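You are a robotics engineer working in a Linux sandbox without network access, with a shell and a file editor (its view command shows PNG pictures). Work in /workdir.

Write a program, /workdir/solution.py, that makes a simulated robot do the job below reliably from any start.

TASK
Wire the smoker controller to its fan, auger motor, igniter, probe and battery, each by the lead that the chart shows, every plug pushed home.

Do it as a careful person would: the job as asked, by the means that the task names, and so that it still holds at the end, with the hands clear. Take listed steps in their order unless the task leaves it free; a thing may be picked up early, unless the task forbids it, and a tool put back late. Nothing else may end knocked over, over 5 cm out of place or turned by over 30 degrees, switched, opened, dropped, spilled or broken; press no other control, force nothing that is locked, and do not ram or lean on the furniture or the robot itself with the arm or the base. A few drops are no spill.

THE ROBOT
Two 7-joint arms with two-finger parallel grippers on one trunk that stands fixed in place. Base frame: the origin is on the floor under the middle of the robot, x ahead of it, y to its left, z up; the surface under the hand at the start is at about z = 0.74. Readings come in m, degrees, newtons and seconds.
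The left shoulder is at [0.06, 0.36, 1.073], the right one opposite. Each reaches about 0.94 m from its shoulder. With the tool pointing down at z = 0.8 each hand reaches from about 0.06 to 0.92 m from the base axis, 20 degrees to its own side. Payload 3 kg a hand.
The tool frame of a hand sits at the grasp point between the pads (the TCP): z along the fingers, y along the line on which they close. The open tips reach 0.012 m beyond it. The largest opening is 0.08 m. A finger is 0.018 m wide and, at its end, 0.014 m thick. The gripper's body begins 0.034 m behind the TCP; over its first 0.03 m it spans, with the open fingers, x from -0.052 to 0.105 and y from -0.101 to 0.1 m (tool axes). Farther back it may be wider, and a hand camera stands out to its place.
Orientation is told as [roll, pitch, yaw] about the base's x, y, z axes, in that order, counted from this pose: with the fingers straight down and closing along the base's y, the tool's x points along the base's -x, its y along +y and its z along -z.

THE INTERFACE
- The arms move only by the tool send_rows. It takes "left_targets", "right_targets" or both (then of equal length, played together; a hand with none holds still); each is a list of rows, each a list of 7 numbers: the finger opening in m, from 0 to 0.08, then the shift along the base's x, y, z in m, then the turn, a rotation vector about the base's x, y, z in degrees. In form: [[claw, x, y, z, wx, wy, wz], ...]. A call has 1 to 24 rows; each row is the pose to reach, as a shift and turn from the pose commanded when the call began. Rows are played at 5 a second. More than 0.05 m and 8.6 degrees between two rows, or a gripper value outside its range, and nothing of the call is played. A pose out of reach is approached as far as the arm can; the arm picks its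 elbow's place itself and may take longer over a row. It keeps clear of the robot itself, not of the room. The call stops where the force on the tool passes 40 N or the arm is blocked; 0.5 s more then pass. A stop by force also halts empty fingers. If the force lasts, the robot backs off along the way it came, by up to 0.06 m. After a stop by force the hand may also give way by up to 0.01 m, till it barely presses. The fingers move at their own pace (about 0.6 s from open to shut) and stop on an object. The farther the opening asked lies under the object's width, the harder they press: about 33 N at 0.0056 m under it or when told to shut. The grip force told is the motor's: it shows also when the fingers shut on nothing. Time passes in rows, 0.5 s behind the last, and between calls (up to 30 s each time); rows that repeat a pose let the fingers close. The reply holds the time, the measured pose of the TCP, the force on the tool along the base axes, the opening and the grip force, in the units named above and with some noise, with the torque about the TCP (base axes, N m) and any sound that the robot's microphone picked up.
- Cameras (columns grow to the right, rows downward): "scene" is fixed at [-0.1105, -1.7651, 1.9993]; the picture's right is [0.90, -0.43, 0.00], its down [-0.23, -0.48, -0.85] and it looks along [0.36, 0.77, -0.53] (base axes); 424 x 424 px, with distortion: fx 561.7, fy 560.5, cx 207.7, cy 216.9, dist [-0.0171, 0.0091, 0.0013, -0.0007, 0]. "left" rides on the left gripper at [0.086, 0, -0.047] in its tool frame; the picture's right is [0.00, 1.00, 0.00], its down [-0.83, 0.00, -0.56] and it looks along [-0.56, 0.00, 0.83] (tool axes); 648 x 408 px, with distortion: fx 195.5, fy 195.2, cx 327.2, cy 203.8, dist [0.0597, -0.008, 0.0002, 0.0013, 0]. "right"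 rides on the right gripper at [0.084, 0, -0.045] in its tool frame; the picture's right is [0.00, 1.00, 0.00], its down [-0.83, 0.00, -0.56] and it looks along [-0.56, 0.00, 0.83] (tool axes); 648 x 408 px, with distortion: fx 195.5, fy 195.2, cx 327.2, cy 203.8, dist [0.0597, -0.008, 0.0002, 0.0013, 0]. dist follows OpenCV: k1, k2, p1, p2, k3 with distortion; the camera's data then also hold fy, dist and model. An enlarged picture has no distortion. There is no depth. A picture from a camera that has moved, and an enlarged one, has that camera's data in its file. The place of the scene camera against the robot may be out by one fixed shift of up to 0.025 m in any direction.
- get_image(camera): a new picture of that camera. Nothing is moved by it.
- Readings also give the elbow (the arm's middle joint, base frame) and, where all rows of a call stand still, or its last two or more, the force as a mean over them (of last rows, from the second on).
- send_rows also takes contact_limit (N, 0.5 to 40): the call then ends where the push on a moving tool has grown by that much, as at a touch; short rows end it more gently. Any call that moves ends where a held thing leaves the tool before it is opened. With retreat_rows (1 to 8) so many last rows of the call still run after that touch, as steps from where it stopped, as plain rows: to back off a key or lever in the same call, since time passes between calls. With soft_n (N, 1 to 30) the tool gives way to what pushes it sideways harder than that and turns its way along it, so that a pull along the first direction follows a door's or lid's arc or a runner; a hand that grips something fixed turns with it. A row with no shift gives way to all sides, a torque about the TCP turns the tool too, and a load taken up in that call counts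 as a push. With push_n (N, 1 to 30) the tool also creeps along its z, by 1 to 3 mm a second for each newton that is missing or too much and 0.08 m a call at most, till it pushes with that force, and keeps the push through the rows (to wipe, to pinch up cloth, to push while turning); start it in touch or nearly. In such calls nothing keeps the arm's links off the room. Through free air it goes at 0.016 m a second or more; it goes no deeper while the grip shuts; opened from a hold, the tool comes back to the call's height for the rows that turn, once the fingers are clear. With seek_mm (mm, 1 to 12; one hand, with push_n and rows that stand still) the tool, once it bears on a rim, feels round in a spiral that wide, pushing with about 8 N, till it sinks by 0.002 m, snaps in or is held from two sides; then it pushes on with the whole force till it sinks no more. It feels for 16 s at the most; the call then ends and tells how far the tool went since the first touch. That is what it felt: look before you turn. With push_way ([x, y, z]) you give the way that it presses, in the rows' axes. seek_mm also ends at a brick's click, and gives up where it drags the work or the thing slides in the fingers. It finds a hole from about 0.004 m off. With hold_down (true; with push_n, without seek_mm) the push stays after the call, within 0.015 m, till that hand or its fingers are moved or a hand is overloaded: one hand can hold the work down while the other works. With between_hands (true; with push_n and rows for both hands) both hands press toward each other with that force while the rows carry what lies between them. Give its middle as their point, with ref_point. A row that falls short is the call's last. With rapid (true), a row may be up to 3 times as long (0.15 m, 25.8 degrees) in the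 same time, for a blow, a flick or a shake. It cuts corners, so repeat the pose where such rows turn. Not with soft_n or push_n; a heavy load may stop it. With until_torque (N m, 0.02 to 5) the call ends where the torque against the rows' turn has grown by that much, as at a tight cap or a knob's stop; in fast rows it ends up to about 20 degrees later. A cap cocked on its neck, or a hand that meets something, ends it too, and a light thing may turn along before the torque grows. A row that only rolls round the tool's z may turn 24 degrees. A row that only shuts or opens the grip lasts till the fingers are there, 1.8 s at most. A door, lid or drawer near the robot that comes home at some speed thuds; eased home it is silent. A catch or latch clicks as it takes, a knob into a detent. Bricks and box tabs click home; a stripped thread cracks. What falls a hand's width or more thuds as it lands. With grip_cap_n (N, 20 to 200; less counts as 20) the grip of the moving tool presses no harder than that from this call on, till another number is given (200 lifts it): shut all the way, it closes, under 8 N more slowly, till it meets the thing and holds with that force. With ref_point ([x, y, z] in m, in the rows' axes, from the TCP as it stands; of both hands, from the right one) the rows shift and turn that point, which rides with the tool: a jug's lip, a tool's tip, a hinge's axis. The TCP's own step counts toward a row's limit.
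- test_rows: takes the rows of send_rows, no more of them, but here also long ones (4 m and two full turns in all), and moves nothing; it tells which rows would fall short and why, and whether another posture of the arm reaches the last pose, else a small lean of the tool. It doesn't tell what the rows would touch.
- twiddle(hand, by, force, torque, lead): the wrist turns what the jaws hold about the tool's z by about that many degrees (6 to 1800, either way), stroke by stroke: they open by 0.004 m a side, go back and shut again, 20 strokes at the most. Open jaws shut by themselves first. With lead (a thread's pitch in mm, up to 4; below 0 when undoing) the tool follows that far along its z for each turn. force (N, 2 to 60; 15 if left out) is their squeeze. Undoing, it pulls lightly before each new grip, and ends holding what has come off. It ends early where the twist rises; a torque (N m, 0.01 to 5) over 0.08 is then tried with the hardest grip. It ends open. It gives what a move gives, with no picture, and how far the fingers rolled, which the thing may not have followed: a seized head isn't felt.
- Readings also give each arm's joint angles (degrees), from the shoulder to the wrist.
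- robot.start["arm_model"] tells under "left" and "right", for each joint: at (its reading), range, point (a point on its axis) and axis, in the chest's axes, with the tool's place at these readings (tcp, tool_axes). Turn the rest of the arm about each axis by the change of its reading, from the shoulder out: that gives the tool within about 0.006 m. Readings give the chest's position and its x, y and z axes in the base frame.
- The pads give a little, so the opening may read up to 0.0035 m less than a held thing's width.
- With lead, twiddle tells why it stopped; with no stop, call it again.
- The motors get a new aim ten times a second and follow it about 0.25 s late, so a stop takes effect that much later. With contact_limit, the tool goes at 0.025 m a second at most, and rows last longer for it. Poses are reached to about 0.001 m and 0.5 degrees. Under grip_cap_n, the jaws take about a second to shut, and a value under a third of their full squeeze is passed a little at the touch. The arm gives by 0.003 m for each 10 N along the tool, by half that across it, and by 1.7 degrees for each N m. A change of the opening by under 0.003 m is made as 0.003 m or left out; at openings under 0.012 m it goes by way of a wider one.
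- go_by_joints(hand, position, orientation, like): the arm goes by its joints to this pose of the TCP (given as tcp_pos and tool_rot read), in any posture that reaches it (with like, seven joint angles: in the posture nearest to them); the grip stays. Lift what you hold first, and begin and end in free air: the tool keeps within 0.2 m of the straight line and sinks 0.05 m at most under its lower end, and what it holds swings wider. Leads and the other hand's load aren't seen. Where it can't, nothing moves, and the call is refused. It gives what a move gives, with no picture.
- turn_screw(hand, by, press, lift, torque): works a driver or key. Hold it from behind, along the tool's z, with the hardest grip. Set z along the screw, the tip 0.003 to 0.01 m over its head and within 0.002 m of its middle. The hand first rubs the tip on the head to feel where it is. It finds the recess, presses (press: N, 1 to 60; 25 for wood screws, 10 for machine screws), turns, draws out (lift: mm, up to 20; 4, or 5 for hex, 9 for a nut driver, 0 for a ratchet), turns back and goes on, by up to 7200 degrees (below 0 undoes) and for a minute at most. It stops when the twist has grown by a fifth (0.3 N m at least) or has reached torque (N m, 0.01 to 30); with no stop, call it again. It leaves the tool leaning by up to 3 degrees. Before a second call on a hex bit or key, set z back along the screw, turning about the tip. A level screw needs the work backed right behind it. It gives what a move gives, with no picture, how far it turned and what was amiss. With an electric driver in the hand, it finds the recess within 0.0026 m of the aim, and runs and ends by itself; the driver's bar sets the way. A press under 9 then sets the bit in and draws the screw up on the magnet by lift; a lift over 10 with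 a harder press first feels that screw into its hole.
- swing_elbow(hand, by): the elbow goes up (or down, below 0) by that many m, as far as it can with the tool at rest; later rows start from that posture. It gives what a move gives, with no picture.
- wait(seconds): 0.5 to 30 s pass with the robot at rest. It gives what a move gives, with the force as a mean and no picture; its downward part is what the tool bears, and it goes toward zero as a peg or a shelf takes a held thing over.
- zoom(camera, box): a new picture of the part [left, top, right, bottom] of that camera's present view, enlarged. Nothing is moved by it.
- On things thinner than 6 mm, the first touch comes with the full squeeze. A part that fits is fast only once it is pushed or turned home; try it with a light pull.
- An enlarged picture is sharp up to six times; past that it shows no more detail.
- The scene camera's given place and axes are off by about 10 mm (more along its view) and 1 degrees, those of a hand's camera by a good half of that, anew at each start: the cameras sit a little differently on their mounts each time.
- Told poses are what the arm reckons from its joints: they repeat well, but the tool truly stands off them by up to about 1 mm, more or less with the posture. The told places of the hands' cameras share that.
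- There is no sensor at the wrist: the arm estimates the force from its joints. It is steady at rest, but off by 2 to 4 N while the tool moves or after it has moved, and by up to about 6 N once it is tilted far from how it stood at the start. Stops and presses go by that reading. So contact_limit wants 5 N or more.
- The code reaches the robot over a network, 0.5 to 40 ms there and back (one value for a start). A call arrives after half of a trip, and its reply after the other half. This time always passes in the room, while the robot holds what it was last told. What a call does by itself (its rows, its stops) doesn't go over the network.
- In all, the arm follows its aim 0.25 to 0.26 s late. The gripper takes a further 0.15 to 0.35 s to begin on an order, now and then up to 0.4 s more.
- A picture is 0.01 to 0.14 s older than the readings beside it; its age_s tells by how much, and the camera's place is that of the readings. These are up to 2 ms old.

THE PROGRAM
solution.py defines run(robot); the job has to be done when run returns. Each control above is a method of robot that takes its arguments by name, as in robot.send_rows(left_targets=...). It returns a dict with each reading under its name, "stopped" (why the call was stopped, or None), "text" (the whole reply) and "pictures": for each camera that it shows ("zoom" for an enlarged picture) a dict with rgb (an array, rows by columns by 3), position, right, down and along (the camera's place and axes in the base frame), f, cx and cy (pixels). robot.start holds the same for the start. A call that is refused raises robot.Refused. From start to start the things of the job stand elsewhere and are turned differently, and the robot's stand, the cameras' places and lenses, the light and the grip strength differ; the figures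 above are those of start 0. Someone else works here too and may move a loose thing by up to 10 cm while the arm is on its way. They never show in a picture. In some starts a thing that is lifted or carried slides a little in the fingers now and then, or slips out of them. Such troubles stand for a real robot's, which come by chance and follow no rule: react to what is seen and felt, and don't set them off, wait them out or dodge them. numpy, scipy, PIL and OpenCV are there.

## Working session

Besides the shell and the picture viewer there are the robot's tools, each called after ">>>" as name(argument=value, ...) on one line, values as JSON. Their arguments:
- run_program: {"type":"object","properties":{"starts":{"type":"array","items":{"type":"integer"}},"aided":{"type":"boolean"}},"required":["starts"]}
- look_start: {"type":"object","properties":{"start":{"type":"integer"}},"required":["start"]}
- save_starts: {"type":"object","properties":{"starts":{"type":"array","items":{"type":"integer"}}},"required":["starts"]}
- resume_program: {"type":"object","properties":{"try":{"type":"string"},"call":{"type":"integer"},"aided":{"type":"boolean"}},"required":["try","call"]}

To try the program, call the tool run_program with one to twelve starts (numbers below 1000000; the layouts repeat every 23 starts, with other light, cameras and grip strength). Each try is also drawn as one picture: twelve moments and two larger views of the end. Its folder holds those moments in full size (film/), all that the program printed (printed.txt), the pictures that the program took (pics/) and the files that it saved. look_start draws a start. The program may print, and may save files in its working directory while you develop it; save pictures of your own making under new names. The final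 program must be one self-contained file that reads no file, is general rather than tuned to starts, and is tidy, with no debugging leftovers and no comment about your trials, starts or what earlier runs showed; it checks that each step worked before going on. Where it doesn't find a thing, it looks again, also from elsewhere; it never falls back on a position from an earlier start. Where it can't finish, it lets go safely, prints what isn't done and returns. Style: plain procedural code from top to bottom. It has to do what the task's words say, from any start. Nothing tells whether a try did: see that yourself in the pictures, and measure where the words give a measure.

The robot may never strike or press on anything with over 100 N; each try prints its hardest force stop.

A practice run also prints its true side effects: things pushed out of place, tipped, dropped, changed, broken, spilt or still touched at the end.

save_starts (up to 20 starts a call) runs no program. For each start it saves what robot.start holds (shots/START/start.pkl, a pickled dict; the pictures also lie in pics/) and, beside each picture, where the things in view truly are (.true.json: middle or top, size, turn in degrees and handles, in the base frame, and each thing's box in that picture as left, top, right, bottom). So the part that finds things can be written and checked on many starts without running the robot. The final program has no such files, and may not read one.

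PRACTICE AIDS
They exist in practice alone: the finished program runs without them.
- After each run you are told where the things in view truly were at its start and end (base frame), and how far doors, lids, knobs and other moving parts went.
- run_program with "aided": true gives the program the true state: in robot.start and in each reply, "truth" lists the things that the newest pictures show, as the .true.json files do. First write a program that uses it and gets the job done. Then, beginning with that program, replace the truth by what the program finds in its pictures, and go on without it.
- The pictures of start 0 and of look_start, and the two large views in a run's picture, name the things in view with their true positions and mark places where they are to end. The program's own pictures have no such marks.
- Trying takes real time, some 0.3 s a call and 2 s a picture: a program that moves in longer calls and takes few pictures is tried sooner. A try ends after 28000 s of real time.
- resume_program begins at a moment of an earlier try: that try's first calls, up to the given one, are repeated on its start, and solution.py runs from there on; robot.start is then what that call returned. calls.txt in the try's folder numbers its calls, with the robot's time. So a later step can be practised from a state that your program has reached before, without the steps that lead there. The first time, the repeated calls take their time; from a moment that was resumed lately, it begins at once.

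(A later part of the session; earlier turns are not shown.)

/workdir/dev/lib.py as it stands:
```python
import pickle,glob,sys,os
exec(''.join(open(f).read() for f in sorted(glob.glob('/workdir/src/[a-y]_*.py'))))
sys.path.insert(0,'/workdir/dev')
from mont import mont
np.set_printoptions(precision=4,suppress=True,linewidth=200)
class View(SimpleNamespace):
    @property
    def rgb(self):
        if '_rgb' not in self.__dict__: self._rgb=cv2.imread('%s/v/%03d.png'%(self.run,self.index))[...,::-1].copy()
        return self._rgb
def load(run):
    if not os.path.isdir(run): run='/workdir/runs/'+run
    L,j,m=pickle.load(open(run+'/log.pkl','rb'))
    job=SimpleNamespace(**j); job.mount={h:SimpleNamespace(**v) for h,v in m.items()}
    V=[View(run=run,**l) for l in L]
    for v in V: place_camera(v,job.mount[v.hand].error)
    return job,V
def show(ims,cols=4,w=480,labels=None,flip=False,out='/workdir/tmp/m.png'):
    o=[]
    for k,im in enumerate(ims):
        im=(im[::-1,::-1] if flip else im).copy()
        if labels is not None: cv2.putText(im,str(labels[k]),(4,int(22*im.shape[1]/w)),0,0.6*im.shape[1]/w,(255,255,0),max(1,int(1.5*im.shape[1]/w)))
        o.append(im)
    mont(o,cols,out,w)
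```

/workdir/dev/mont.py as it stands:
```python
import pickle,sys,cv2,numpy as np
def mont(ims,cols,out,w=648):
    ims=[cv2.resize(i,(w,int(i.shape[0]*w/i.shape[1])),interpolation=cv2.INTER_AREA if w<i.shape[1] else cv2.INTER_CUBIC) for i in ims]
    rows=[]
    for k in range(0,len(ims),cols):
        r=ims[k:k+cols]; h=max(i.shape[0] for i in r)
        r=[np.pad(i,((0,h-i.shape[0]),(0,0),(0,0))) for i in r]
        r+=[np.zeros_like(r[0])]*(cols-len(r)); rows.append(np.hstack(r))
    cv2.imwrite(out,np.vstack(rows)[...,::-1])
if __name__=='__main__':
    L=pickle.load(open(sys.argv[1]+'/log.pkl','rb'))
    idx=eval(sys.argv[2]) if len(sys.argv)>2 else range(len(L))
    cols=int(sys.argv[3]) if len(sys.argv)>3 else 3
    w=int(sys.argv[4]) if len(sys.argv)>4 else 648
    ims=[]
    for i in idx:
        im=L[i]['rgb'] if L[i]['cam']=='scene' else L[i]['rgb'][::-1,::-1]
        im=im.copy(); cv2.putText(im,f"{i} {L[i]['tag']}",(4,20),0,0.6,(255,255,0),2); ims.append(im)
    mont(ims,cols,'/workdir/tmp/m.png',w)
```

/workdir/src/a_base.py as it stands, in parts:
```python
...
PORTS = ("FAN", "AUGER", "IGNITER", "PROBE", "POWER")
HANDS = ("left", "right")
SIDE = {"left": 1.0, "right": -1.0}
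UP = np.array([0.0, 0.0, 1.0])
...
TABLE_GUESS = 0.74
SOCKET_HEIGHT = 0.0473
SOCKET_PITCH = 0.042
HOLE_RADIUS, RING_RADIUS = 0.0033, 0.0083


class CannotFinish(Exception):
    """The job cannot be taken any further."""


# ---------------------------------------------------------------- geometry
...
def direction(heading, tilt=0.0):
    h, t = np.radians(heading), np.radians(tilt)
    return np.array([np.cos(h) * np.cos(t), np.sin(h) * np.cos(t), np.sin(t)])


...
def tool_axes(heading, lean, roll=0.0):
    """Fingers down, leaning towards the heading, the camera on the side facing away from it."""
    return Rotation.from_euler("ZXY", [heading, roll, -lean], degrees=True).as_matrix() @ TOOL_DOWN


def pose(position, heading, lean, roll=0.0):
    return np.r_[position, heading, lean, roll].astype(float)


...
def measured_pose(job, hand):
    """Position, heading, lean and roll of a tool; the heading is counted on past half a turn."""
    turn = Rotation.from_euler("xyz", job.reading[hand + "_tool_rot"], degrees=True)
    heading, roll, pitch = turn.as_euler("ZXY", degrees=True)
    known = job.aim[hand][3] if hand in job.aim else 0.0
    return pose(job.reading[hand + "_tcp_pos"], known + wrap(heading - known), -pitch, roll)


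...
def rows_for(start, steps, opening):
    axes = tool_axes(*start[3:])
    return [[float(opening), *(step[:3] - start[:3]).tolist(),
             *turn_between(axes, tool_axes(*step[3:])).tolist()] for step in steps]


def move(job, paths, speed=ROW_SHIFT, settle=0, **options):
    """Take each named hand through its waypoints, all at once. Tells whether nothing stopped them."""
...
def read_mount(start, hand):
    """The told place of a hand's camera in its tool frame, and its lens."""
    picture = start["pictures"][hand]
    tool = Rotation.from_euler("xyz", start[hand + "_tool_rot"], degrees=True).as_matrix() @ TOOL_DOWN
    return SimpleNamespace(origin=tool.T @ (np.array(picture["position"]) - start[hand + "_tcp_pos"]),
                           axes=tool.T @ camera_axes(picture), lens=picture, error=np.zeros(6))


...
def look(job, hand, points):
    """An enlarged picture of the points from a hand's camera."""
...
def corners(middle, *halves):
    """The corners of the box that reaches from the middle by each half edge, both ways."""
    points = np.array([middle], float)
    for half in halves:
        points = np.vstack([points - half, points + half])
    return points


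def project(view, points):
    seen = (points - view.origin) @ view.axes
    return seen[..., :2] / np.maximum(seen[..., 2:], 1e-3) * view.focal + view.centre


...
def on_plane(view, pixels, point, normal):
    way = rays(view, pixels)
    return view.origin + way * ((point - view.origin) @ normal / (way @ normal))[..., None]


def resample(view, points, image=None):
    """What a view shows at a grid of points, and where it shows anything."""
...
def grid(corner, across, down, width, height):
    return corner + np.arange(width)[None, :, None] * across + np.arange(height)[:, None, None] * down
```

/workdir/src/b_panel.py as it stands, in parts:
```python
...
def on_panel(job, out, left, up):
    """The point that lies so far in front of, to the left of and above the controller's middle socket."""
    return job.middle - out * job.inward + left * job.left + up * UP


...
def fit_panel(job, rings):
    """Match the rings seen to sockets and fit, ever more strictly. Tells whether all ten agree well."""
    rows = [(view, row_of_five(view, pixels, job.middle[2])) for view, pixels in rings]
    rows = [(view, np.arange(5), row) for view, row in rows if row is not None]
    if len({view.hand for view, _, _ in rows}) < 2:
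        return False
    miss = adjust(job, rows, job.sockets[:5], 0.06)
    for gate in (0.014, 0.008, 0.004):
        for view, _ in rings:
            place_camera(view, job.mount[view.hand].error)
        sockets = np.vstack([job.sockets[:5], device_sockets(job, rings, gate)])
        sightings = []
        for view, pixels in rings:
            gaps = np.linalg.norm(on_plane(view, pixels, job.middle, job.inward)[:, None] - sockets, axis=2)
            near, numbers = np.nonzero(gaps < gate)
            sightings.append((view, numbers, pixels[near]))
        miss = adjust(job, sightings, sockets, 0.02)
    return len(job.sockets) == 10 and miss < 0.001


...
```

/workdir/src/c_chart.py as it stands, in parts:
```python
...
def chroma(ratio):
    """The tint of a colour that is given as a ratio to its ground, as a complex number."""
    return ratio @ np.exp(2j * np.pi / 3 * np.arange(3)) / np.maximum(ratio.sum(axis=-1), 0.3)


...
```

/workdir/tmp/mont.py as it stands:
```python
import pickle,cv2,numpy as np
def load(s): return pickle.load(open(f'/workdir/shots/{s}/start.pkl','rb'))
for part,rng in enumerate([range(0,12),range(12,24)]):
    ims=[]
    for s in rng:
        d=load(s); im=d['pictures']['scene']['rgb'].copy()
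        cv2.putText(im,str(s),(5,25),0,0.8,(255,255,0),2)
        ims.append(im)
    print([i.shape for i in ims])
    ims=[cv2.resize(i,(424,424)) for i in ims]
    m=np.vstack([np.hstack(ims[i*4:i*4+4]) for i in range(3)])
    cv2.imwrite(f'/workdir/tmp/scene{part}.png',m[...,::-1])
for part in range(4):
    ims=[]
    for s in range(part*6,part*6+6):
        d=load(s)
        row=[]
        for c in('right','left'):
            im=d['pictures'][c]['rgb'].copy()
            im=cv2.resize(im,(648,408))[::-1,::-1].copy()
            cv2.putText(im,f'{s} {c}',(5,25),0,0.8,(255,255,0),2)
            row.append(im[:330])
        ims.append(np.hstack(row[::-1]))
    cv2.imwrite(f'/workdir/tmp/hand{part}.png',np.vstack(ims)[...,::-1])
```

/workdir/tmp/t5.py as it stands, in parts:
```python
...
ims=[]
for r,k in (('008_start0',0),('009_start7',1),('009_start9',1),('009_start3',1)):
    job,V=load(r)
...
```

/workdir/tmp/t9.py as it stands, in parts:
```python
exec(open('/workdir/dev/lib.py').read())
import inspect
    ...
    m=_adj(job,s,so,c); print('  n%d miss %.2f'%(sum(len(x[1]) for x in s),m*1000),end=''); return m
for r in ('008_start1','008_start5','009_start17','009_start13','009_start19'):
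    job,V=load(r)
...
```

```bash
cd /workdir; sed -i 's/(0.014, 0.008, 0.004)/(0.019, 0.014, 0.006)/' src/b_panel.py
python3 - <<'E'
import json
d=json.load(open('/workdir/shots/2/pics/000_scene.true.json'))
L=d if isinstance(d,list) else d.get('things',d)
for t in L:
    if 'white' in json.dumps(t).lower(): print(json.dumps(t)[:700])
E
cat > tmp/t10.py <<'E'
exec(open('/workdir/dev/lib.py').read())
cols=np.array([[1.0595,0.578,0.2452],[0.8973,0.289,0.2839],[0.6054,0.3757,0.8968],[0.2973,0.7283,0.4387],[1.173,1.2023,1.2581]])
ims=[]
for r,k in (('008_start1',2),('008_start5',0),('009_start13',2),('009_start17',2),('009_start3',2),('009_start14',2)):
    job,V=load(r)
    v=[v for v in V if v.tag=='run'][2:][k]
    G=grid(on_panel(job,0.012,0.12 if k else 0.33,-SOCKET_HEIGHT+0.005),-job.left*0.001,-job.inward*0.001,450,250)
    im,ins=resample(v,G)
    sm=cv2.GaussianBlur(im,(0,0),0.7); bg=cv2.medianBlur(im,51)
    q=(sm+4.)/(bg+4.); t=chroma(q)
    g=np.median(im.reshape(-1,3),axis=0); p=chroma(cols/(g/g.mean()))
    print(r,g,np.round(np.degrees(np.angle(p))),np.round(np.abs(p),2))
    hsv=np.stack([(np.degrees(np.angle(t))%360)/2,np.full(t.shape,255),np.clip(np.abs(t)*600,0,255)],-1).astype(np.uint8)
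    ims+=[im,cv2.cvtColor(hsv,cv2.COLOR_HSV2RGB),np.repeat(np.clip((q.min(-1)-1)*300+128,0,255).astype(np.uint8)[...,None],3,2)]
    a=np.degrees(np.angle(t[(np.abs(t)>0.2)&ins])); print(np.histogram(a,np.arange(-12,48,4))[0])
show(ims,cols=3,w=450)
E
python3 tmp/t10.py
```

```text
{"name": "white lead", "centre": [0.724, -0.003, 0.743], "corners": [[0.692, 0.085, 0.747], [0.712, -0.08, 0.742], [0.746, -0.083, 0.742], [0.766, 0.1, 0.746]], "top_z": 0.747, "box": [173, 162, 218, 210]}
{"name": "white plug", "centre": [0.697, 0.105, 0.747], "size": [0.013, 0.013, 0.046], "yaw": -23.0, "tilt": 90, "foot_top_z": [0.74, 0.754], "box": [194, 209, 205, 224]}
{"name": "white plug", "centre": [0.769, 0.12, 0.746], "size": [0.013, 0.013, 0.046], "yaw": 119.0, "tilt": 90, "foot_top_z": [0.74, 0.753], "box": [163, 209, 174, 223]}
008_start1 [207. 220. 229.] [ 22.   1. -87. 134.  -8.] [0.4  0.44 0.22 0.25 0.01]
[  0   0   0 934 106   0   0  16  67 100 176 264 168  29]
008_start5 [118. 133. 150.] [ 21.   2. -75. 127.  25.] [0.43 0.48 0.2  0.25 0.05]
[   0    0    4 1649    9    0    3   17   48   53    2    0    0    0]
009_start13 [179. 201. 223.] [ 21.   2. -77. 128.  22.] [0.43 0.47 0.21 0.25 0.04]
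[   4    3    8 1207   16    8   22   94  315  626  740  107    0    0]
009_start17 [142. 140. 141.] [  25.    1.  -95.  139. -150.] [0.37 0.41 0.24 0.26 0.02]
[   2    2    2    5    2    1    8  370 1924  333    4    0    0    0]
009_start3 [144. 150. 159.] [ 23.   2. -87. 134.  26.] [0.4  0.44 0.22 0.26 0.01]
[   0    0    0 1286    3    4    7  235 1690  503    1    0    0    0]
009_start14 [135. 144. 142.] [ 22.   0. -90. 138. -79.] [0.39 0.44 0.24 0.24 0.02]
[   4    3    9  392   23   18   13   69 1082 1168    5    0    0    0]
```

View /workdir/tmp/m.png

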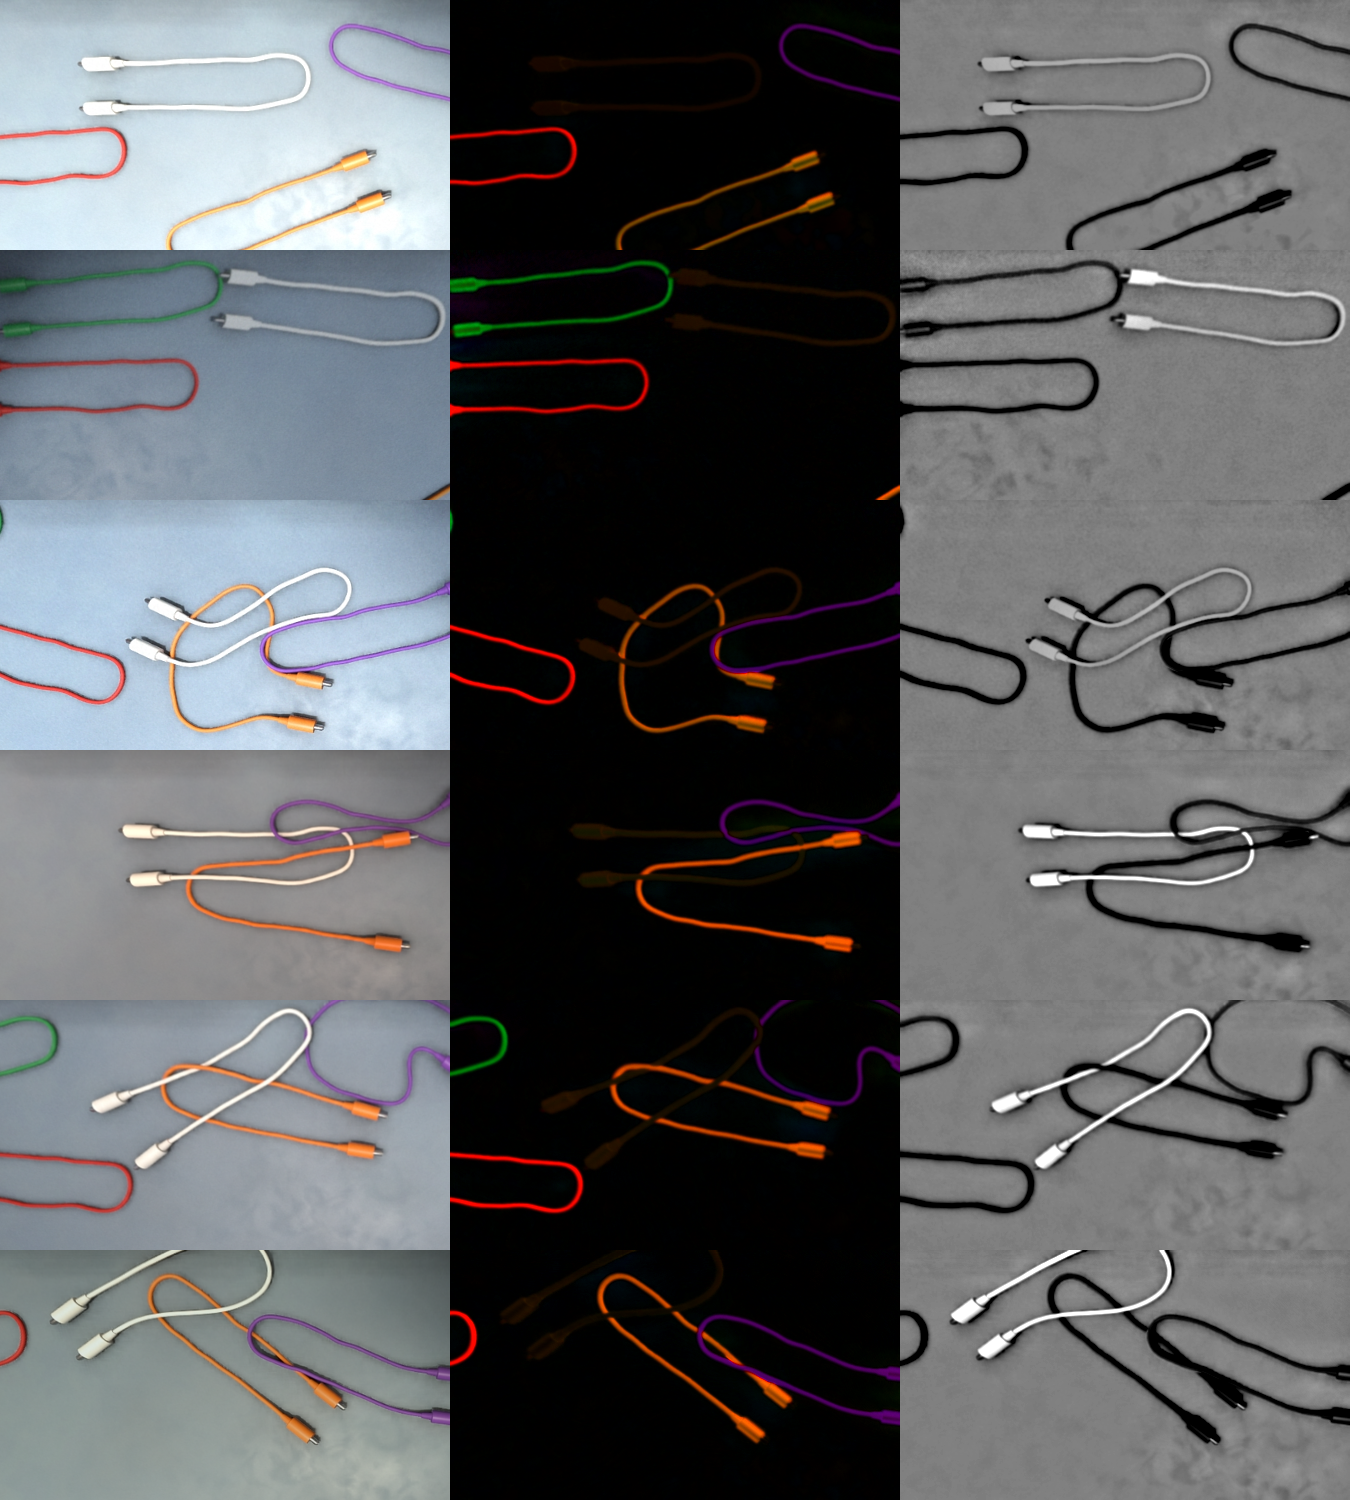

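```bash
cd /workdir; python3 - <<'E'
s=open('/workdir/src/a_base.py').read()
s=s.replace("HOLE_RADIUS, RING_RADIUS = 0.0033, 0.0083\n","""HOLE_RADIUS, RING_RADIUS = 0.0033, 0.0083
BOARD_EDGE = 0.012
PLUG_RADIUS, PLUG_LENGTH = 0.0065, 0.0265
BOOT_RADIUS, BOOT_LENGTH = 0.0037, 0.0105
PIN_LENGTH = 0.009
CABLE_RADIUS = 0.002
""")
open('/workdir/src/a_base.py','w').write(s)
E
cat > src/d_table.py <<'E'
# ---------------------------------------------------------------- the leads on the table

def lead_shares(job, image, ground):
    """For each lead, how much of each pixel it covers, judged against the colour of the ground."""
    ratio = (cv2.GaussianBlur(image, (0, 0), 0.7) + 4.0) / (ground + 4.0)
    tint = chroma(ratio)
    cast = ground.reshape(-1, 3).mean(axis=0)
    tints = chroma(np.array(job.colours) / (cast / cast.mean()))
    coloured = np.abs(chroma(np.array(job.colours))) > 0.1
    turns = np.abs(np.angle(tint / tints[:, None, None])) + np.where(coloured, 0, 9)[:, None, None]
    shares = np.abs(tint) / np.abs(tints)[:, None, None] * (turns == turns.min(axis=0)) * (turns < 0.6)
    contrast = np.clip((250 / (ground + 4.0)).mean(axis=-1) - 1, 0.1, 0.35)
    shares[~coloured] = (ratio.mean(axis=-1) - 1 - 4 * np.maximum(np.abs(tint) - 0.08, 0)) / contrast
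    return np.clip(shares * 1.25 - 0.125, 0, 1).astype(np.float32)


def table_grid(job):
    """Points a millimetre apart, just above the free part of the table."""
    near, far, left, right = job.free
    return grid(on_panel(job, near, left, 0.005 - SOCKET_HEIGHT), -job.left * 0.001, -job.inward * 0.001,
                int((left - right) * 1000), int((far - near) * 1000))


def map_value(job, image, points):
    """What a map of the table holds at the points; zero beyond it."""
    shift = points - on_panel(job, job.free[0], job.free[2], 0)
    return ndimage.map_coordinates(image, [-1000 * shift @ job.inward, -1000 * shift @ job.left], order=1)


def measure_table(job, views):
    """Narrow the free part of the table to where its colour goes on."""
    points = table_grid(job)[::4, ::4]
    alike = np.zeros(points.shape[:2], bool)
    for view in views:
        image, inside = resample(view, points)
        image = cv2.medianBlur(image, 5) + 4.0
        colour = np.median(image[:40][inside[:40]], axis=0)
        alike |= inside & (np.abs(chroma(image / colour)) < 0.04)
    depth = np.argmax(np.cumsum(alike.mean(axis=1) - 0.5))
    sums = np.cumsum(alike[:depth].mean(axis=0) - 0.5)
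    near, _, left, _ = job.free
    job.free = (near, near + 0.004 * (depth - 1), left - 0.004 * (np.argmin(sums) + 4), left - 0.004 * (np.argmax(sums) - 4))


def plug_pattern():
    """Places on and around a plug, along and across it from its middle, and what each counts for."""
    along, across = np.mgrid[-0.032:0.0221:0.002, -0.012:0.0121:0.002].reshape(2, -1)
    half, aside = PLUG_LENGTH / 2, np.abs(across)
    body = (np.abs(along) < half - 0.001) & (aside < PLUG_RADIUS - 0.001)
    tail = (along < -half) & (aside < 0.001)
    around = (aside > PLUG_RADIUS + 0.003) | (along > half + 0.004) | ((along < -half - 0.004) & (aside > 0.005))
    weights = 0.75 * body / body.sum() + 0.25 * tail / tail.sum() - 1.2 * around / around.sum()
    return (along + 1j * across)[weights != 0], weights[weights != 0]


def find_plugs(job, share, others, points):
    """The plugs in a map of one lead's shares; other leads may hide parts of them."""
    pattern, weights = plug_pattern()
    headings = np.arange(-180, 180, 6)
    shifts = (np.mgrid[-6:7:2, -6:7:2].reshape(2, -1).T @ [1, 1j])[:, None, None]
    places = shifts + 1000 * pattern * np.exp(1j * np.radians(headings))[:, None]
    blob = cv2.GaussianBlur(share + 0.5 * others * (cv2.blur(share, (13, 13)) > 0.35), (0, 0), 5)
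    plugs = []
    for row, column in np.argwhere((blob > 0.5) & (blob == ndimage.maximum_filter(blob, 13)))[:12]:
        own, hidden = (ndimage.map_coordinates(image, [row - places.real, column - places.imag], order=1)
                       for image in (share, others))
        scores = own @ weights + 0.6 * hidden @ np.maximum(weights, 0)
        shift, turn = np.unravel_index(np.argmax(scores), scores.shape)
        middle = points[row, column] + (shifts[shift, 0, 0].real * job.inward + shifts[shift, 0, 0].imag * job.left) / 1000
        plugs.append(SimpleNamespace(middle=np.r_[middle[:2], job.table + PLUG_RADIUS], tilt=0.0,
                                     heading=job.ahead + headings[turn], score=scores.max()))
    return plugs


def map_table(job, views, lead):
    """Each lead's map of the table, and the loose plugs of one lead."""
    points = table_grid(job)
    nearest = np.full(points.shape[:2], np.inf)
    shares = np.zeros((len(PORTS), *nearest.shape), np.float32)
    found = []
    for view in views:
        image, inside = resample(view, points)
        columns = np.flatnonzero(inside.any(axis=0))
        part = np.s_[:, columns[0]:columns[-1] + 1]
        image, inside = np.ascontiguousarray(image[part]), inside[part]
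        seen = lead_shares(job, image, cv2.medianBlur(image, 61)) * inside
        distance = np.where(inside, np.linalg.norm(points[part] - view.origin, axis=2), np.inf)
        shares[:, :, part[1]] = np.where(distance < nearest[part], seen, shares[:, :, part[1]])
        nearest[part] = np.minimum(nearest[part], distance)
        found += find_plugs(job, seen[lead], np.delete(seen, lead, axis=0).max(axis=0), points[part])
    plugs = []
    for plug in sorted(found, key=lambda plug: -plug.score):
        if plug.score > 0.5 and all(np.linalg.norm(plug.middle - other.middle) > 0.012 for other in plugs):
            plugs.append(plug)
    return shares, plugs


def look_at_table(job):
    """Four pictures that cover the table, from both hands above it."""
    move(job, {hand: [pose(on_panel(job, 0.09, 0.24 * side, 0.19), job.ahead, -20)] for hand, side in SIDE.items()},
         settle=1)
    return [look(job, hand, corners(on_panel(job, 0.16, aside * side, -SOCKET_HEIGHT), job.left * 0.19, job.inward * 0.16))
            for hand, side in SIDE.items() for aside in (0.13, 0.44)]


E
cat > tmp/t11.py <<'E'
exec(open('/workdir/dev/lib.py').read())
import json,time
cols=np.array([[1.0595,0.578,0.2452],[0.8973,0.289,0.2839],[0.6054,0.3757,0.8968],[0.2973,0.7283,0.4387],[1.173,1.2023,1.2581]])
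names=['orange','red','purple','green','white']
ims=[]
for r in sorted(glob.glob('/workdir/runs/00[89]_start*')):
    job,V=load(r); job.colours=list(cols); job.free=(BOARD_EDGE,0.34,0.7,-0.7)
    views=[v for v in V if v.tag=='run'][2:]
    measure_table(job,views)
    n=r.split('start')[1]
    T=json.load(open(f'/workdir/shots/{n}/pics/000_scene.true.json')); T=T if isinstance(T,list) else T['things']
    print(n,np.round(job.free,3),end=' '); t=time.time()
    for k in range(5):
        sh,plugs=map_table(job,views,k)
        tr=np.array([t['centre'] for t in T if t['name']==names[k]+' plug'])
        print(names[k][0],end=':')
        for p in plugs:
            c=p.middle-direction(p.heading)*0.00075
            print('%.2f/%.0f'%(p.score,1000*np.linalg.norm((tr-c)[:,:2],axis=1).min()),end=' ')
    print('%.1fs'%((time.time()-t)/5))
    ims.append(np.clip(np.einsum('khw,kc->hwc',sh,cols)*230,0,255).astype(np.uint8))
show(ims[:8],cols=2,w=800)
E
python3 tmp/t11.py
```

```text
0 [ 0.012  0.26   0.632 -0.624] o:1.00/2 1.00/1 0.55/199 r:0.99/1 0.98/1 p:0.80/3 0.79/2 g:0.97/4 0.96/2 w:1.02/4 1.01/4 1.01/9 0.58/149 0.50/189 0.4s
1 [ 0.012  0.26   0.636 -0.624] o:0.66/6 0.65/5 r:0.92/2 0.89/1 p:0.80/3 0.80/2 g:0.94/5 0.90/3 w:1.00/7 0.99/9 0.98/6 0.97/8 0.52/301 0.4s
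5 [ 0.012  0.264  0.632 -0.628] o:0.67/3 0.65/3 r:0.95/1 0.94/2 p:0.91/3 0.86/3 0.67/13 g:0.88/0 0.88/1 w:1.01/5 1.00/7 0.4s
11 [ 0.012  0.26   0.384 -0.624] o:0.98/3 0.97/3 r:0.97/1 0.96/2 p:0.79/2 0.77/3 g:0.95/0 0.77/2 w:1.02/6 1.01/6 0.99/9 0.99/10 0.61/138 0.4s
13 [ 0.012  0.264  0.636 -0.628] o:0.75/1 0.70/2 r:0.84/4 0.82/4 p:0.89/0 0.87/0 g:0.86/3 0.85/3 w:1.03/5 1.02/5 0.98/9 0.98/9 0.4s
14 [ 0.012  0.264  0.632 -0.624] o:0.90/3 0.89/6 r:0.97/1 0.95/1 p:0.75/2 0.73/2 g:0.97/4 0.96/3 w:0.99/4 0.99/5 0.97/9 0.64/106 0.60/204 0.58/123 0.4s
16 [ 0.012  0.26   0.632 -0.624] o:0.80/3 0.74/4 r:0.93/2 0.89/3 p:0.88/1 0.87/1 g:0.99/2 0.99/4 w:1.01/5 1.00/9 1.00/9 0.99/5 0.4s
17 [ 0.012  0.264  0.636 -0.628] o:0.99/1 0.99/2 r:1.00/2 1.00/2 p:0.74/3 0.73/3 g:0.87/2 0.87/1 0.73/15 w:1.03/13 1.03/14 1.02/3 1.02/5 0.4s
19 [ 0.012  0.26   0.636 -0.624] o:0.88/4 0.87/3 r:0.92/1 0.90/3 p:0.88/2 0.87/1 g:0.98/4 0.98/3 0.66/17 w:1.00/5 1.00/6 1.00/7 0.99/8 0.64/105 0.4s
2 [ 0.012  0.264  0.636 -0.624] o:1.00/3 0.99/3 r:0.96/3 0.96/2 p:0.86/3 0.85/1 g:0.96/3 0.96/3 0.79/12 w:1.04/7 1.04/10 1.02/8 0.99/6 0.4s
21 [ 0.012  0.264  0.632 -0.624] o:0.94/1 0.91/1 0.62/193 r:0.92/1 0.92/1 p:0.93/1 0.90/1 g:0.88/1 0.85/2 w:1.04/6 1.03/8 1.03/6 1.02/9 0.59/166 0.59/194 0.4s
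3 [ 0.012  0.264  0.64  -0.624] o:0.90/3 0.89/1 r:0.98/2 0.98/3 p:0.75/1 0.71/2 g:0.92/1 0.91/0 w:1.02/9 1.02/6 1.01/3 0.3s
4 [ 0.012  0.26   0.632 -0.624] o:0.82/2 0.80/3 r:0.94/1 0.92/2 p:0.97/0 0.95/2 0.74/15 g:0.91/2 0.89/1 w:1.04/5 1.02/5 1.01/8 0.58/93 0.56/131 0.4s
7 [ 0.012  0.264  0.632 -0.628] o:0.94/1 0.93/2 r:0.95/3 0.92/3 p:0.87/1 0.85/2 g:0.94/4 0.92/4 w:1.01/7 0.99/6 0.99/10 0.99/9 0.3s
9 [ 0.012  0.26   0.636 -0.624] o:0.89/6 0.86/3 r:0.96/2 0.94/2 p:0.86/1 0.86/2 g:0.94/1 0.91/1 w:1.00/6 0.99/9 0.99/4 0.59/129 0.59/106 0.55/205 0.4s
```

View /workdir/tmp/m.png

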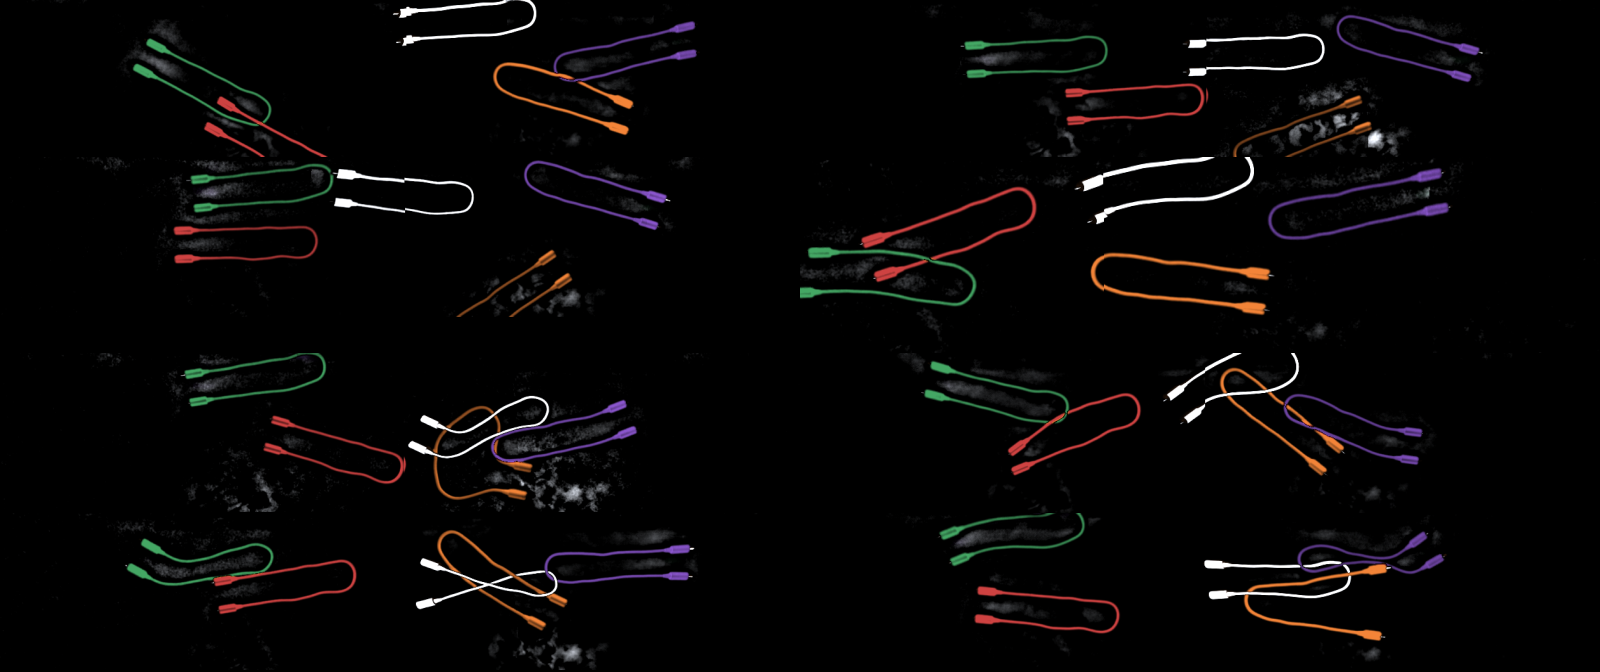

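```bash
cd /workdir; python3 - <<'E'
s=open('/workdir/src/a_base.py').read()
s=s.replace("SOCKET_HEIGHT = 0.0473","SOCKET_HEIGHT = 0.046")
open('/workdir/src/a_base.py','w').write(s)
s=open('/workdir/src/d_table.py').read()
s=s.replace("(ratio.mean(axis=-1) - 1 - 4 * np.maximum(np.abs(tint) - 0.08, 0)) / contrast\n    return np.clip(shares * 1.25 - 0.125, 0, 1)","(ratio.mean(axis=-1) - 1.02 - 4 * np.maximum(np.abs(tint) - 0.08, 0)) / contrast\n    return np.clip(shares * 1.6 - 0.3, 0, 1)")
s=s.replace("0.1, 0.35)","0.12, 0.45)")
s=s.replace("< 0.04)\n    depth","< 0.055)\n    depth")
s=s.replace("0.005 - SOCKET_HEIGHT), -job.left","0.004 - SOCKET_HEIGHT), -job.left")
s=s.replace("def find_plugs(job, share, others, points):","def find_plugs(job, view, share, others, points):")
s=s.replace("""        plugs.append(SimpleNamespace(middle=np.r_[middle[:2], job.table + PLUG_RADIUS], tilt=0.0,
                                     heading=job.ahead + headings[turn], score=scores.max()))""","""        middle = on_plane(view, project(view, middle), UP * (job.table + PLUG_RADIUS), UP)
        plugs.append(SimpleNamespace(middle=middle, heading=job.ahead + headings[turn], tilt=0.0, score=scores.max()))""")
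s=s.replace("find_plugs(job, seen[lead]","find_plugs(job, view, seen[lead]")
s=s.replace("plug.score > 0.5 and all(np.linalg.norm(plug.middle - other.middle) > 0.012","plug.score > 0.6 and all(np.linalg.norm(plug.middle - other.middle) > 0.019")
open('/workdir/src/d_table.py','w').write(s)
E
sed -i 's/job.free=(BOARD_EDGE/job.table=job.middle[2]-SOCKET_HEIGHT; job.free=(BOARD_EDGE/' tmp/t11.py; python3 tmp/t11.py
cat > dev/x6.py <<'E'
def run(robot):
    job = SimpleNamespace(robot=robot, reading=robot.start, heard=[], aim={}, opening={hand: 0.08 for hand in HANDS},
                          mount={hand: read_mount(robot.start, hand) for hand in HANDS})
    job.aim = {hand: measured_pose(job, hand) for hand in HANDS}
    import json
    out={}
    for hand,side in SIDE.items():
        other=HANDS[hand=='left']
        move(job,{hand:[pose([0.66,0.24*side,0.97],0,0)],other:[pose([0.55,-0.55*side,1.05],0,0)]},settle=1)
        first=True
        for x in (0.55,0.65,0.77):
            for y in (0.6,0.4,0.2,0.05,-0.05,-0.12,-0.2,-0.28):
                for sgn in (1,-1):
                    steps=[pose([x,y*side,0.9],0,22)]+[pose([x,y*side,0.76],sgn*h,22) for h in range(0,241,15)]
                    r=robot.test_rows(**{hand+'_targets':rows_for(job.aim[hand],steps,0.03)})
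                    out[f'{hand} {x} {y*side} {sgn}']=r['text']
                    if first: print({k:v for k,v in r.items()}); first=False
        for z in (1.1,1.2,1.3):
            for y in (0.5,0.2,0,-0.1,-0.2):
                steps=[pose([0.63,y*side,z],h,22) for h in (0,-45,-90,-45,0,45,90)]
                out[f'{hand} high {z} {y*side}']=robot.test_rows(**{hand+'_targets':rows_for(job.aim[hand],steps,0.03)})['text']
    json.dump(out,open('reach.json','w'))
E
cat src/a_base.py dev/x6.py > solution.py
```

```text
0 [ 0.012  0.264  0.632 -0.624] o:1.00/2 1.00/2 r:1.00/1 1.00/1 p:0.88/1 0.88/2 g:0.99/3 0.98/1 w:1.00/4 0.99/2 0.3s
1 [ 0.012  0.26   0.636 -0.624] o:0.69/6 0.67/5 r:0.94/0 0.92/1 p:0.88/4 0.88/3 g:0.97/5 0.94/2 w:1.00/5 0.99/7 0.3s
5 [ 0.012  0.264  0.632 -0.628] o:0.69/2 0.68/3 r:0.98/2 0.97/2 p:0.96/2 0.93/1 g:0.94/1 0.92/1 w:0.99/5 0.96/2 0.3s
11 [ 0.012  0.26   0.636 -0.624] o:0.99/3 0.99/2 r:0.99/1 0.98/2 p:0.87/2 0.85/2 g:0.99/1 0.98/2 w:1.00/3 0.98/4 0.3s
13 [ 0.012  0.264  0.636 -0.628] o:0.78/2 0.73/2 r:0.88/4 0.86/4 p:0.95/1 0.94/2 g:0.91/2 0.89/2 w:0.99/3 0.98/1 0.3s
14 [ 0.012  0.264  0.632 -0.624] o:0.93/4 0.93/6 r:0.98/1 0.97/1 p:0.81/3 0.80/3 g:0.98/2 0.98/2 w:0.98/2 0.98/2 0.63/108 0.3s
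16 [ 0.012  0.26   0.632 -0.624] o:0.84/6 0.77/4 r:0.96/0 0.92/3 p:0.96/3 0.94/2 g:1.00/1 1.00/3 w:0.98/3 0.96/6 0.3s
17 [ 0.012  0.264  0.636 -0.628] o:1.00/2 1.00/1 r:1.00/1 1.00/1 p:0.81/1 0.80/3 g:0.93/0 0.93/1 w:1.00/2 0.99/3 0.3s
19 [ 0.012  0.26   0.636 -0.624] o:0.93/4 0.91/1 r:0.94/1 0.93/2 p:0.95/2 0.94/1 g:0.99/1 0.99/2 0.69/18 w:0.99/5 0.98/6 0.62/107 0.3s
2 [ 0.012  0.264  0.636 -0.624] o:1.00/3 1.00/3 r:0.98/2 0.98/1 p:0.93/3 0.92/1 g:0.98/2 0.97/2 w:0.98/7 0.97/5 0.3s
21 [ 0.012  0.264  0.632 -0.624] o:0.98/0 0.95/1 0.64/196 r:0.94/2 0.94/1 p:0.98/2 0.95/2 g:0.92/1 0.89/3 w:0.98/2 0.97/2 0.4s
3 [ 0.012  0.264  0.636 -0.624] o:0.94/3 0.94/1 r:0.99/2 0.99/1 p:0.83/1 0.74/3 g:0.96/1 0.95/1 w:0.99/7 0.98/2 0.3s
4 [ 0.012  0.26   0.632 -0.624] o:0.87/2 0.85/3 r:0.96/1 0.95/1 p:0.99/0 0.98/0 g:0.95/1 0.93/1 w:0.98/4 0.98/5 0.3s
7 [ 0.012  0.264  0.632 -0.628] o:0.97/2 0.97/2 r:0.97/2 0.94/2 p:0.94/3 0.94/3 g:0.98/3 0.97/3 w:0.99/7 0.98/6 0.3s
9 [ 0.012  0.26   0.636 -0.624] o:0.94/5 0.89/3 r:0.99/1 0.97/2 p:0.93/2 0.93/2 g:0.99/2 0.97/2 w:0.99/4 0.97/2 0.3s
```

>>> run_program(starts=[0])

```text
start 0: the program ran to its end; ended at 6 s after 128 calls; force stops 0; side effects: none; picture: runs/010_start0/film.png
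truly, at the start (base frame, m): orange lead middle [0.634, -0.281, 0.745]; orange plug middle [0.575, -0.388, 0.746], turned 162.0 degrees; orange plug middle [0.616, -0.395, 0.746], turned 156.0 degrees; red lead middle [0.538, 0.132, 0.743]; red plug middle [0.575, 0.245, 0.746], turned -29.0 degrees; red plug middle [0.615, 0.226, 0.747], turned -45.0 degrees; purple lead middle [0.686, -0.377, 0.744]; purple plug middle [0.69, -0.493, 0.746], turned 11.0 degrees; purple plug middle [0.733, -0.491, 0.746], turned 14.0 degrees; green lead middle [0.632, 0.239, 0.742]; green plug middle [0.667, 0.354, 0.746], turned 14.0 degrees; green plug middle [0.706, 0.334, 0.746], turned 57.0 degrees; white lead middle [0.747, -0.172, 0.742]; white plug middle [0.714, -0.057, 0.746], turned 59.0 degrees; white plug middle [0.757, -0.053, 0.746], turned 26.0 degrees
truly, at the end (base frame, m): orange lead middle [0.634, -0.281, 0.745]; orange plug middle [0.575, -0.388, 0.746], turned 162.0 degrees; orange plug middle [0.616, -0.395, 0.746], turned 156.0 degrees; red lead middle [0.538, 0.132, 0.743]; red plug middle [0.575, 0.245, 0.746], turned -29.0 degrees; red plug middle [0.615, 0.226, 0.747], turned -45.0 degrees; purple lead middle [0.686, -0.377, 0.744]; purple plug middle [0.69, -0.493, 0.746], turned 11.0 degrees; purple plug middle [0.733, -0.491, 0.746], turned 14.0 degrees; green lead middle [0.632, 0.239, 0.742]; green plug middle [0.667, 0.354, 0.746], turned 14.0 degrees; green plug middle [0.706, 0.334, 0.746], turned 57.0 degrees; white lead middle [0.747, -0.172, 0.742]; white plug middle [0.714, -0.057, 0.746], turned 59.0 degrees; white plug middle [0.757, -0.053, 0.746], turned 26.0 degrees; wiring chart middle [1.07, -0.134, 0.873], turned -86.0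 degrees
{'stopped': None, 'text': 'every row is in reach', 'every row is in reach': '', 'pictures': {}}
{'stopped': None, 'text': 'every row is in reach', 'every row is in reach': '', 'pictures': {}}
```

```bash
cd /workdir; python3 - <<'E'
import json
d=json.load(open('runs/010_start0/reach.json'))
from collections import Counter
print(len(d))
for k in list(d)[:60:9]: print(k,d[k][:400])
print(Counter(v[:25] for v in d.values()).most_common(5))
E
```

```text
126
left 0.55 0.6 1 every row is in reach
left 0.55 -0.05 -1 left hand would fall short: row 15, 16, 17, 18 (row 15: joint 2, 7 at its end (1 is at the shoulder); short by 0.002 m and 53.0 degrees; another posture of the arm reaches the last pose)
left 0.65 0.4 1 left hand would fall short: row 13, 14, 15 (row 13: joint 2, 7 at its end (1 is at the shoulder); short by 0.002 m and 8.0 degrees; another posture of the arm reaches the last pose)
left 0.65 -0.12 -1 left hand would fall short: row 13, 14, 15, 16, 17, 18 (row 13: the arm is stretched; short by 0.002 m and 7.0 degrees; no clear posture reaches the last pose from here; it does with the tool turned by [-9.0, -28.0, -8.0] degrees about the base axes)
left 0.77 0.2 1 left hand would fall short: row 11, 12, 13, 14, 15 (row 11: joint 2, 7 at its end (1 is at the shoulder); short by 0.0 m and 16.0 degrees; another posture of the arm reaches the last pose)
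left 0.77 -0.2 -1 left hand would fall short: row 1, 2, 3, 4, 5, 6, 7, 8, 9, 10, 11, 12, 13, 14, 15, 16, 17, 18 (row 1: the arm is stretched; short by 0.059 m and 3.0 degrees; no clear posture reaches the last pose from here)
left high 1.2 0.2 every row is in reach
[('left hand would fall shor', 51), ('right hand would fall sho', 51), ('every row is in reach', 24)]
```

```bash
cd /workdir; python3 - <<'E'
import json,re
d=json.load(open('runs/010_start0/reach.json'))
def first(t):
    m=re.search(r'short: row ([\d, ]+)\(row \d+: ([^;]*)',t)
    if not m: return None,''
    rows=[int(a) for a in m.group(1).replace(',',' ').split()]
    return rows,m.group(2)
for hand,side in (('left',1),('right',-1)):
  for x in (0.55,0.65,0.77):
    s=f'{hand} x={x}: '
    for y in (0.6,0.4,0.2,0.05,-0.05,-0.12,-0.2,-0.28):
        r=[]
        for sg in (-1,1):
            rows,why=first(d[f'{hand} {x} {y*side} {sg}'])
            rows=[a for a in rows or [] if a>1]
            r.append(sg*240 if not rows else ('X' if rows[0]==2 else sg*(rows[0]-3)*15))
            if r[-1]=='X':
                ok=[sg*(a-2)*15 for a in range(2,19) if a not in rows]; r[-1]=f'X{ok[:1]+ok[-1:]}'
        s+=f' {y*side}:{r[0]}..{r[1]}'
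    print(s)
for k,v in d.items():
    if 'high' in k and 'short' in v: print(k,first(v))
E
```

```text
left x=0.55:  0.6:-240..240 0.4:-240..165 0.2:-180..135 0.05:-180..120 -0.05:-180..105 -0.12:-180..90 -0.2:-180..75 -0.28:-135..30
left x=0.65:  0.6:-240..165 0.4:-180..150 0.2:-180..135 0.05:-180..105 -0.05:-180..90 -0.12:-150..75 -0.2:-120..30 -0.28:X[]..X[]
left x=0.77:  0.6:-105..135 0.4:-180..135 0.2:-165..120 0.05:-120..75 -0.05:-90..30 -0.12:X[-15, -60]..X[] -0.2:X[]..X[] -0.28:X[]..X[]
right x=0.55:  -0.6:-240..240 -0.4:-165..240 -0.2:-135..180 -0.05:-120..180 0.05:-105..180 0.12:-90..180 0.2:-75..180 0.28:-30..135
right x=0.65:  -0.6:-165..240 -0.4:-150..180 -0.2:-135..180 -0.05:-105..180 0.05:-90..180 0.12:-75..150 0.2:-30..120 0.28:X[]..X[]
right x=0.77:  -0.6:-135..105 -0.4:-135..180 -0.2:-120..165 -0.05:-75..120 0.05:-30..90 0.12:X[]..X[15, 60] 0.2:X[]..X[] 0.28:X[]..X[]
left high 1.1 -0.1 ([7], 'the arm is stretched')
left high 1.1 -0.2 ([6, 7], 'the arm is stretched')
left high 1.2 -0.1 ([7], 'the arm is stretched')
left high 1.2 -0.2 ([1, 3, 5, 6, 7], 'the arm is stretched')
left high 1.3 0.0 ([7], 'the arm is stretched')
left high 1.3 -0.1 ([6, 7], 'the arm is stretched')
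left high 1.3 -0.2 ([1, 2, 3, 4, 5, 6, 7], 'the arm is stretched')
right high 1.1 0.1 ([3, 4], 'the arm is stretched')
right high 1.1 0.2 ([2, 3, 4, 5], 'the arm is stretched')
right high 1.2 0.1 ([3, 4], 'the arm is stretched')
right high 1.2 0.2 ([1, 2, 3, 4, 5, 7], 'the arm is stretched')
right high 1.3 -0.0 ([3, 4], 'the arm is stretched')
right high 1.3 0.1 ([2, 3, 4, 5], 'the arm is stretched')
right high 1.3 0.2 ([1, 2, 3, 4, 5, 6, 7], 'the arm is stretched')
```

```bash
cd /workdir; python3 - <<'E'
import pickle,numpy as np
for n in (0,7):
    s=pickle.load(open(f'shots/{n}/start.pkl','rb'))
    m=s['arm_model']['left']
    print([k for k in s.keys()][:40]) if n==0 else None
    print(m.keys() if isinstance(m,dict) else type(m))
    J=m['joints'] if isinstance(m,dict) and 'joints' in m else m
    if n==0: print(J)
    print({k:v for k,v in s.items() if 'chest' in k}, m['tcp'])
E
python3 - <<'E'
import json,re,numpy as np
exec(open('/workdir/src/a_base.py').read())
d=json.load(open('/workdir/runs/010_start0/reach.json'))
for L in (0.2,0.25,0.3,0.35):
    ok=[];bad=[]
    for k,t in d.items():
        a=k.split()
        if a[0]!='left' or a[1]=='high': continue
        x,y,sg=float(a[1]),float(a[2]),int(a[3])
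        m=re.search(r'short: row ([\d, ]+)\(row (\d+): ([^;]*)',t)
        rows=[int(q) for q in m.group(1).replace(',',' ').split()] if m else []
        for r in range(2,19):
            ax=tool_axes(sg*(r-2)*15,22); dist=np.linalg.norm(np.array([x,y,0.76])-L*ax[:,2]-[0.06,0.36,1.073])
            if r not in rows: ok.append(dist)
            elif r==rows[0] and 'stretched' in m.group(3): bad.append(dist)
    print(L,np.round(sorted(ok)[-5:],3),np.round(sorted(bad)[:5],3))
E
```

```text
['stopped', 'text', 't', 'left_tcp_pos', 'left_tool_rot', 'left_wrist_force', 'left_wrist_torque', 'left_width', 'left_gripper_force', 'left_joint angles', 'left_elbow', 'right_tcp_pos', 'right_tool_rot', 'right_wrist_force', 'right_wrist_torque', 'right_width', 'right_gripper_force', 'right_joint angles', 'right_elbow', 'chest position', 'chest axes', 'pictures', 'arm_model']
dict_keys(['at', 'range', 'point', 'axis', 'slides', 'tcp', 'tool_axes'])
{'at': [17.66, -12.34, 6.45, 135.32, 1.63, 56.97, 23.18], 'range': [[-164.0, 164.0], [-99.0, 99.0], [-164.0, 164.0], [6.0, 174.0], [-164.0, 164.0], [-33.0, 179.0], [-209.0, 119.0]], 'point': [[0.06, 0.36, 0.0], [0.06, 0.36, 0.0], [-0.0043, 0.3805, 0.3087], [0.0692, 0.3474, 0.3262], [0.4058, 0.2014, 0.1859], [0.4058, 0.2014, 0.1859], [0.4867, 0.167, 0.0789]], 'axis': [[0.0, 0.0, -1.0], [0.3033, 0.9529, 0.0], [0.2036, -0.0648, -0.9769], [0.406, 0.9135, 0.024], [-0.7712, 0.3284, 0.5453], [0.3919, 0.92, 0.0001], [0.0002, -0.0002, 1.0]], 'slides': [False, False, False, False, False, False, False], 'tcp': [0.4867, 0.167, -0.0211], 'tool_axes': [[-1.0, -0.0018, 0.0002], [-0.0018, 1.0, 0.0002], [-0.0002, 0.0002, -1.0]]}
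{'chest position': [0.0001, 0.0, 1.0729], 'chest axes': [[1.0, 0.0, 0.0], [0.0, 1.0, 0.0], [0.0, 0.0, 1.0]]} [0.4867, 0.167, -0.0211]
dict_keys(['at', 'range', 'point', 'axis', 'slides', 'tcp', 'tool_axes'])
{'chest position': [0.0001, 0.0001, 1.0729], 'chest axes': [[1.0, 0.0, 0.0], [0.0, 1.0, 0.0], [0.0, 0.0, 1.0]]} [0.613, 0.2337, 0.0169]
0.2 [0.806 0.806 0.809 0.81  0.81 ] [0.806 0.806 0.811 0.814 0.814]
0.25 [0.808 0.809 0.809 0.813 0.816] [0.785 0.785 0.805 0.805 0.818]
0.3 [0.818 0.822 0.823 0.824 0.83 ] [0.767 0.767 0.799 0.799 0.819]
0.35 [0.83  0.836 0.84  0.842 0.846] [0.752 0.752 0.796 0.796 0.821]
```

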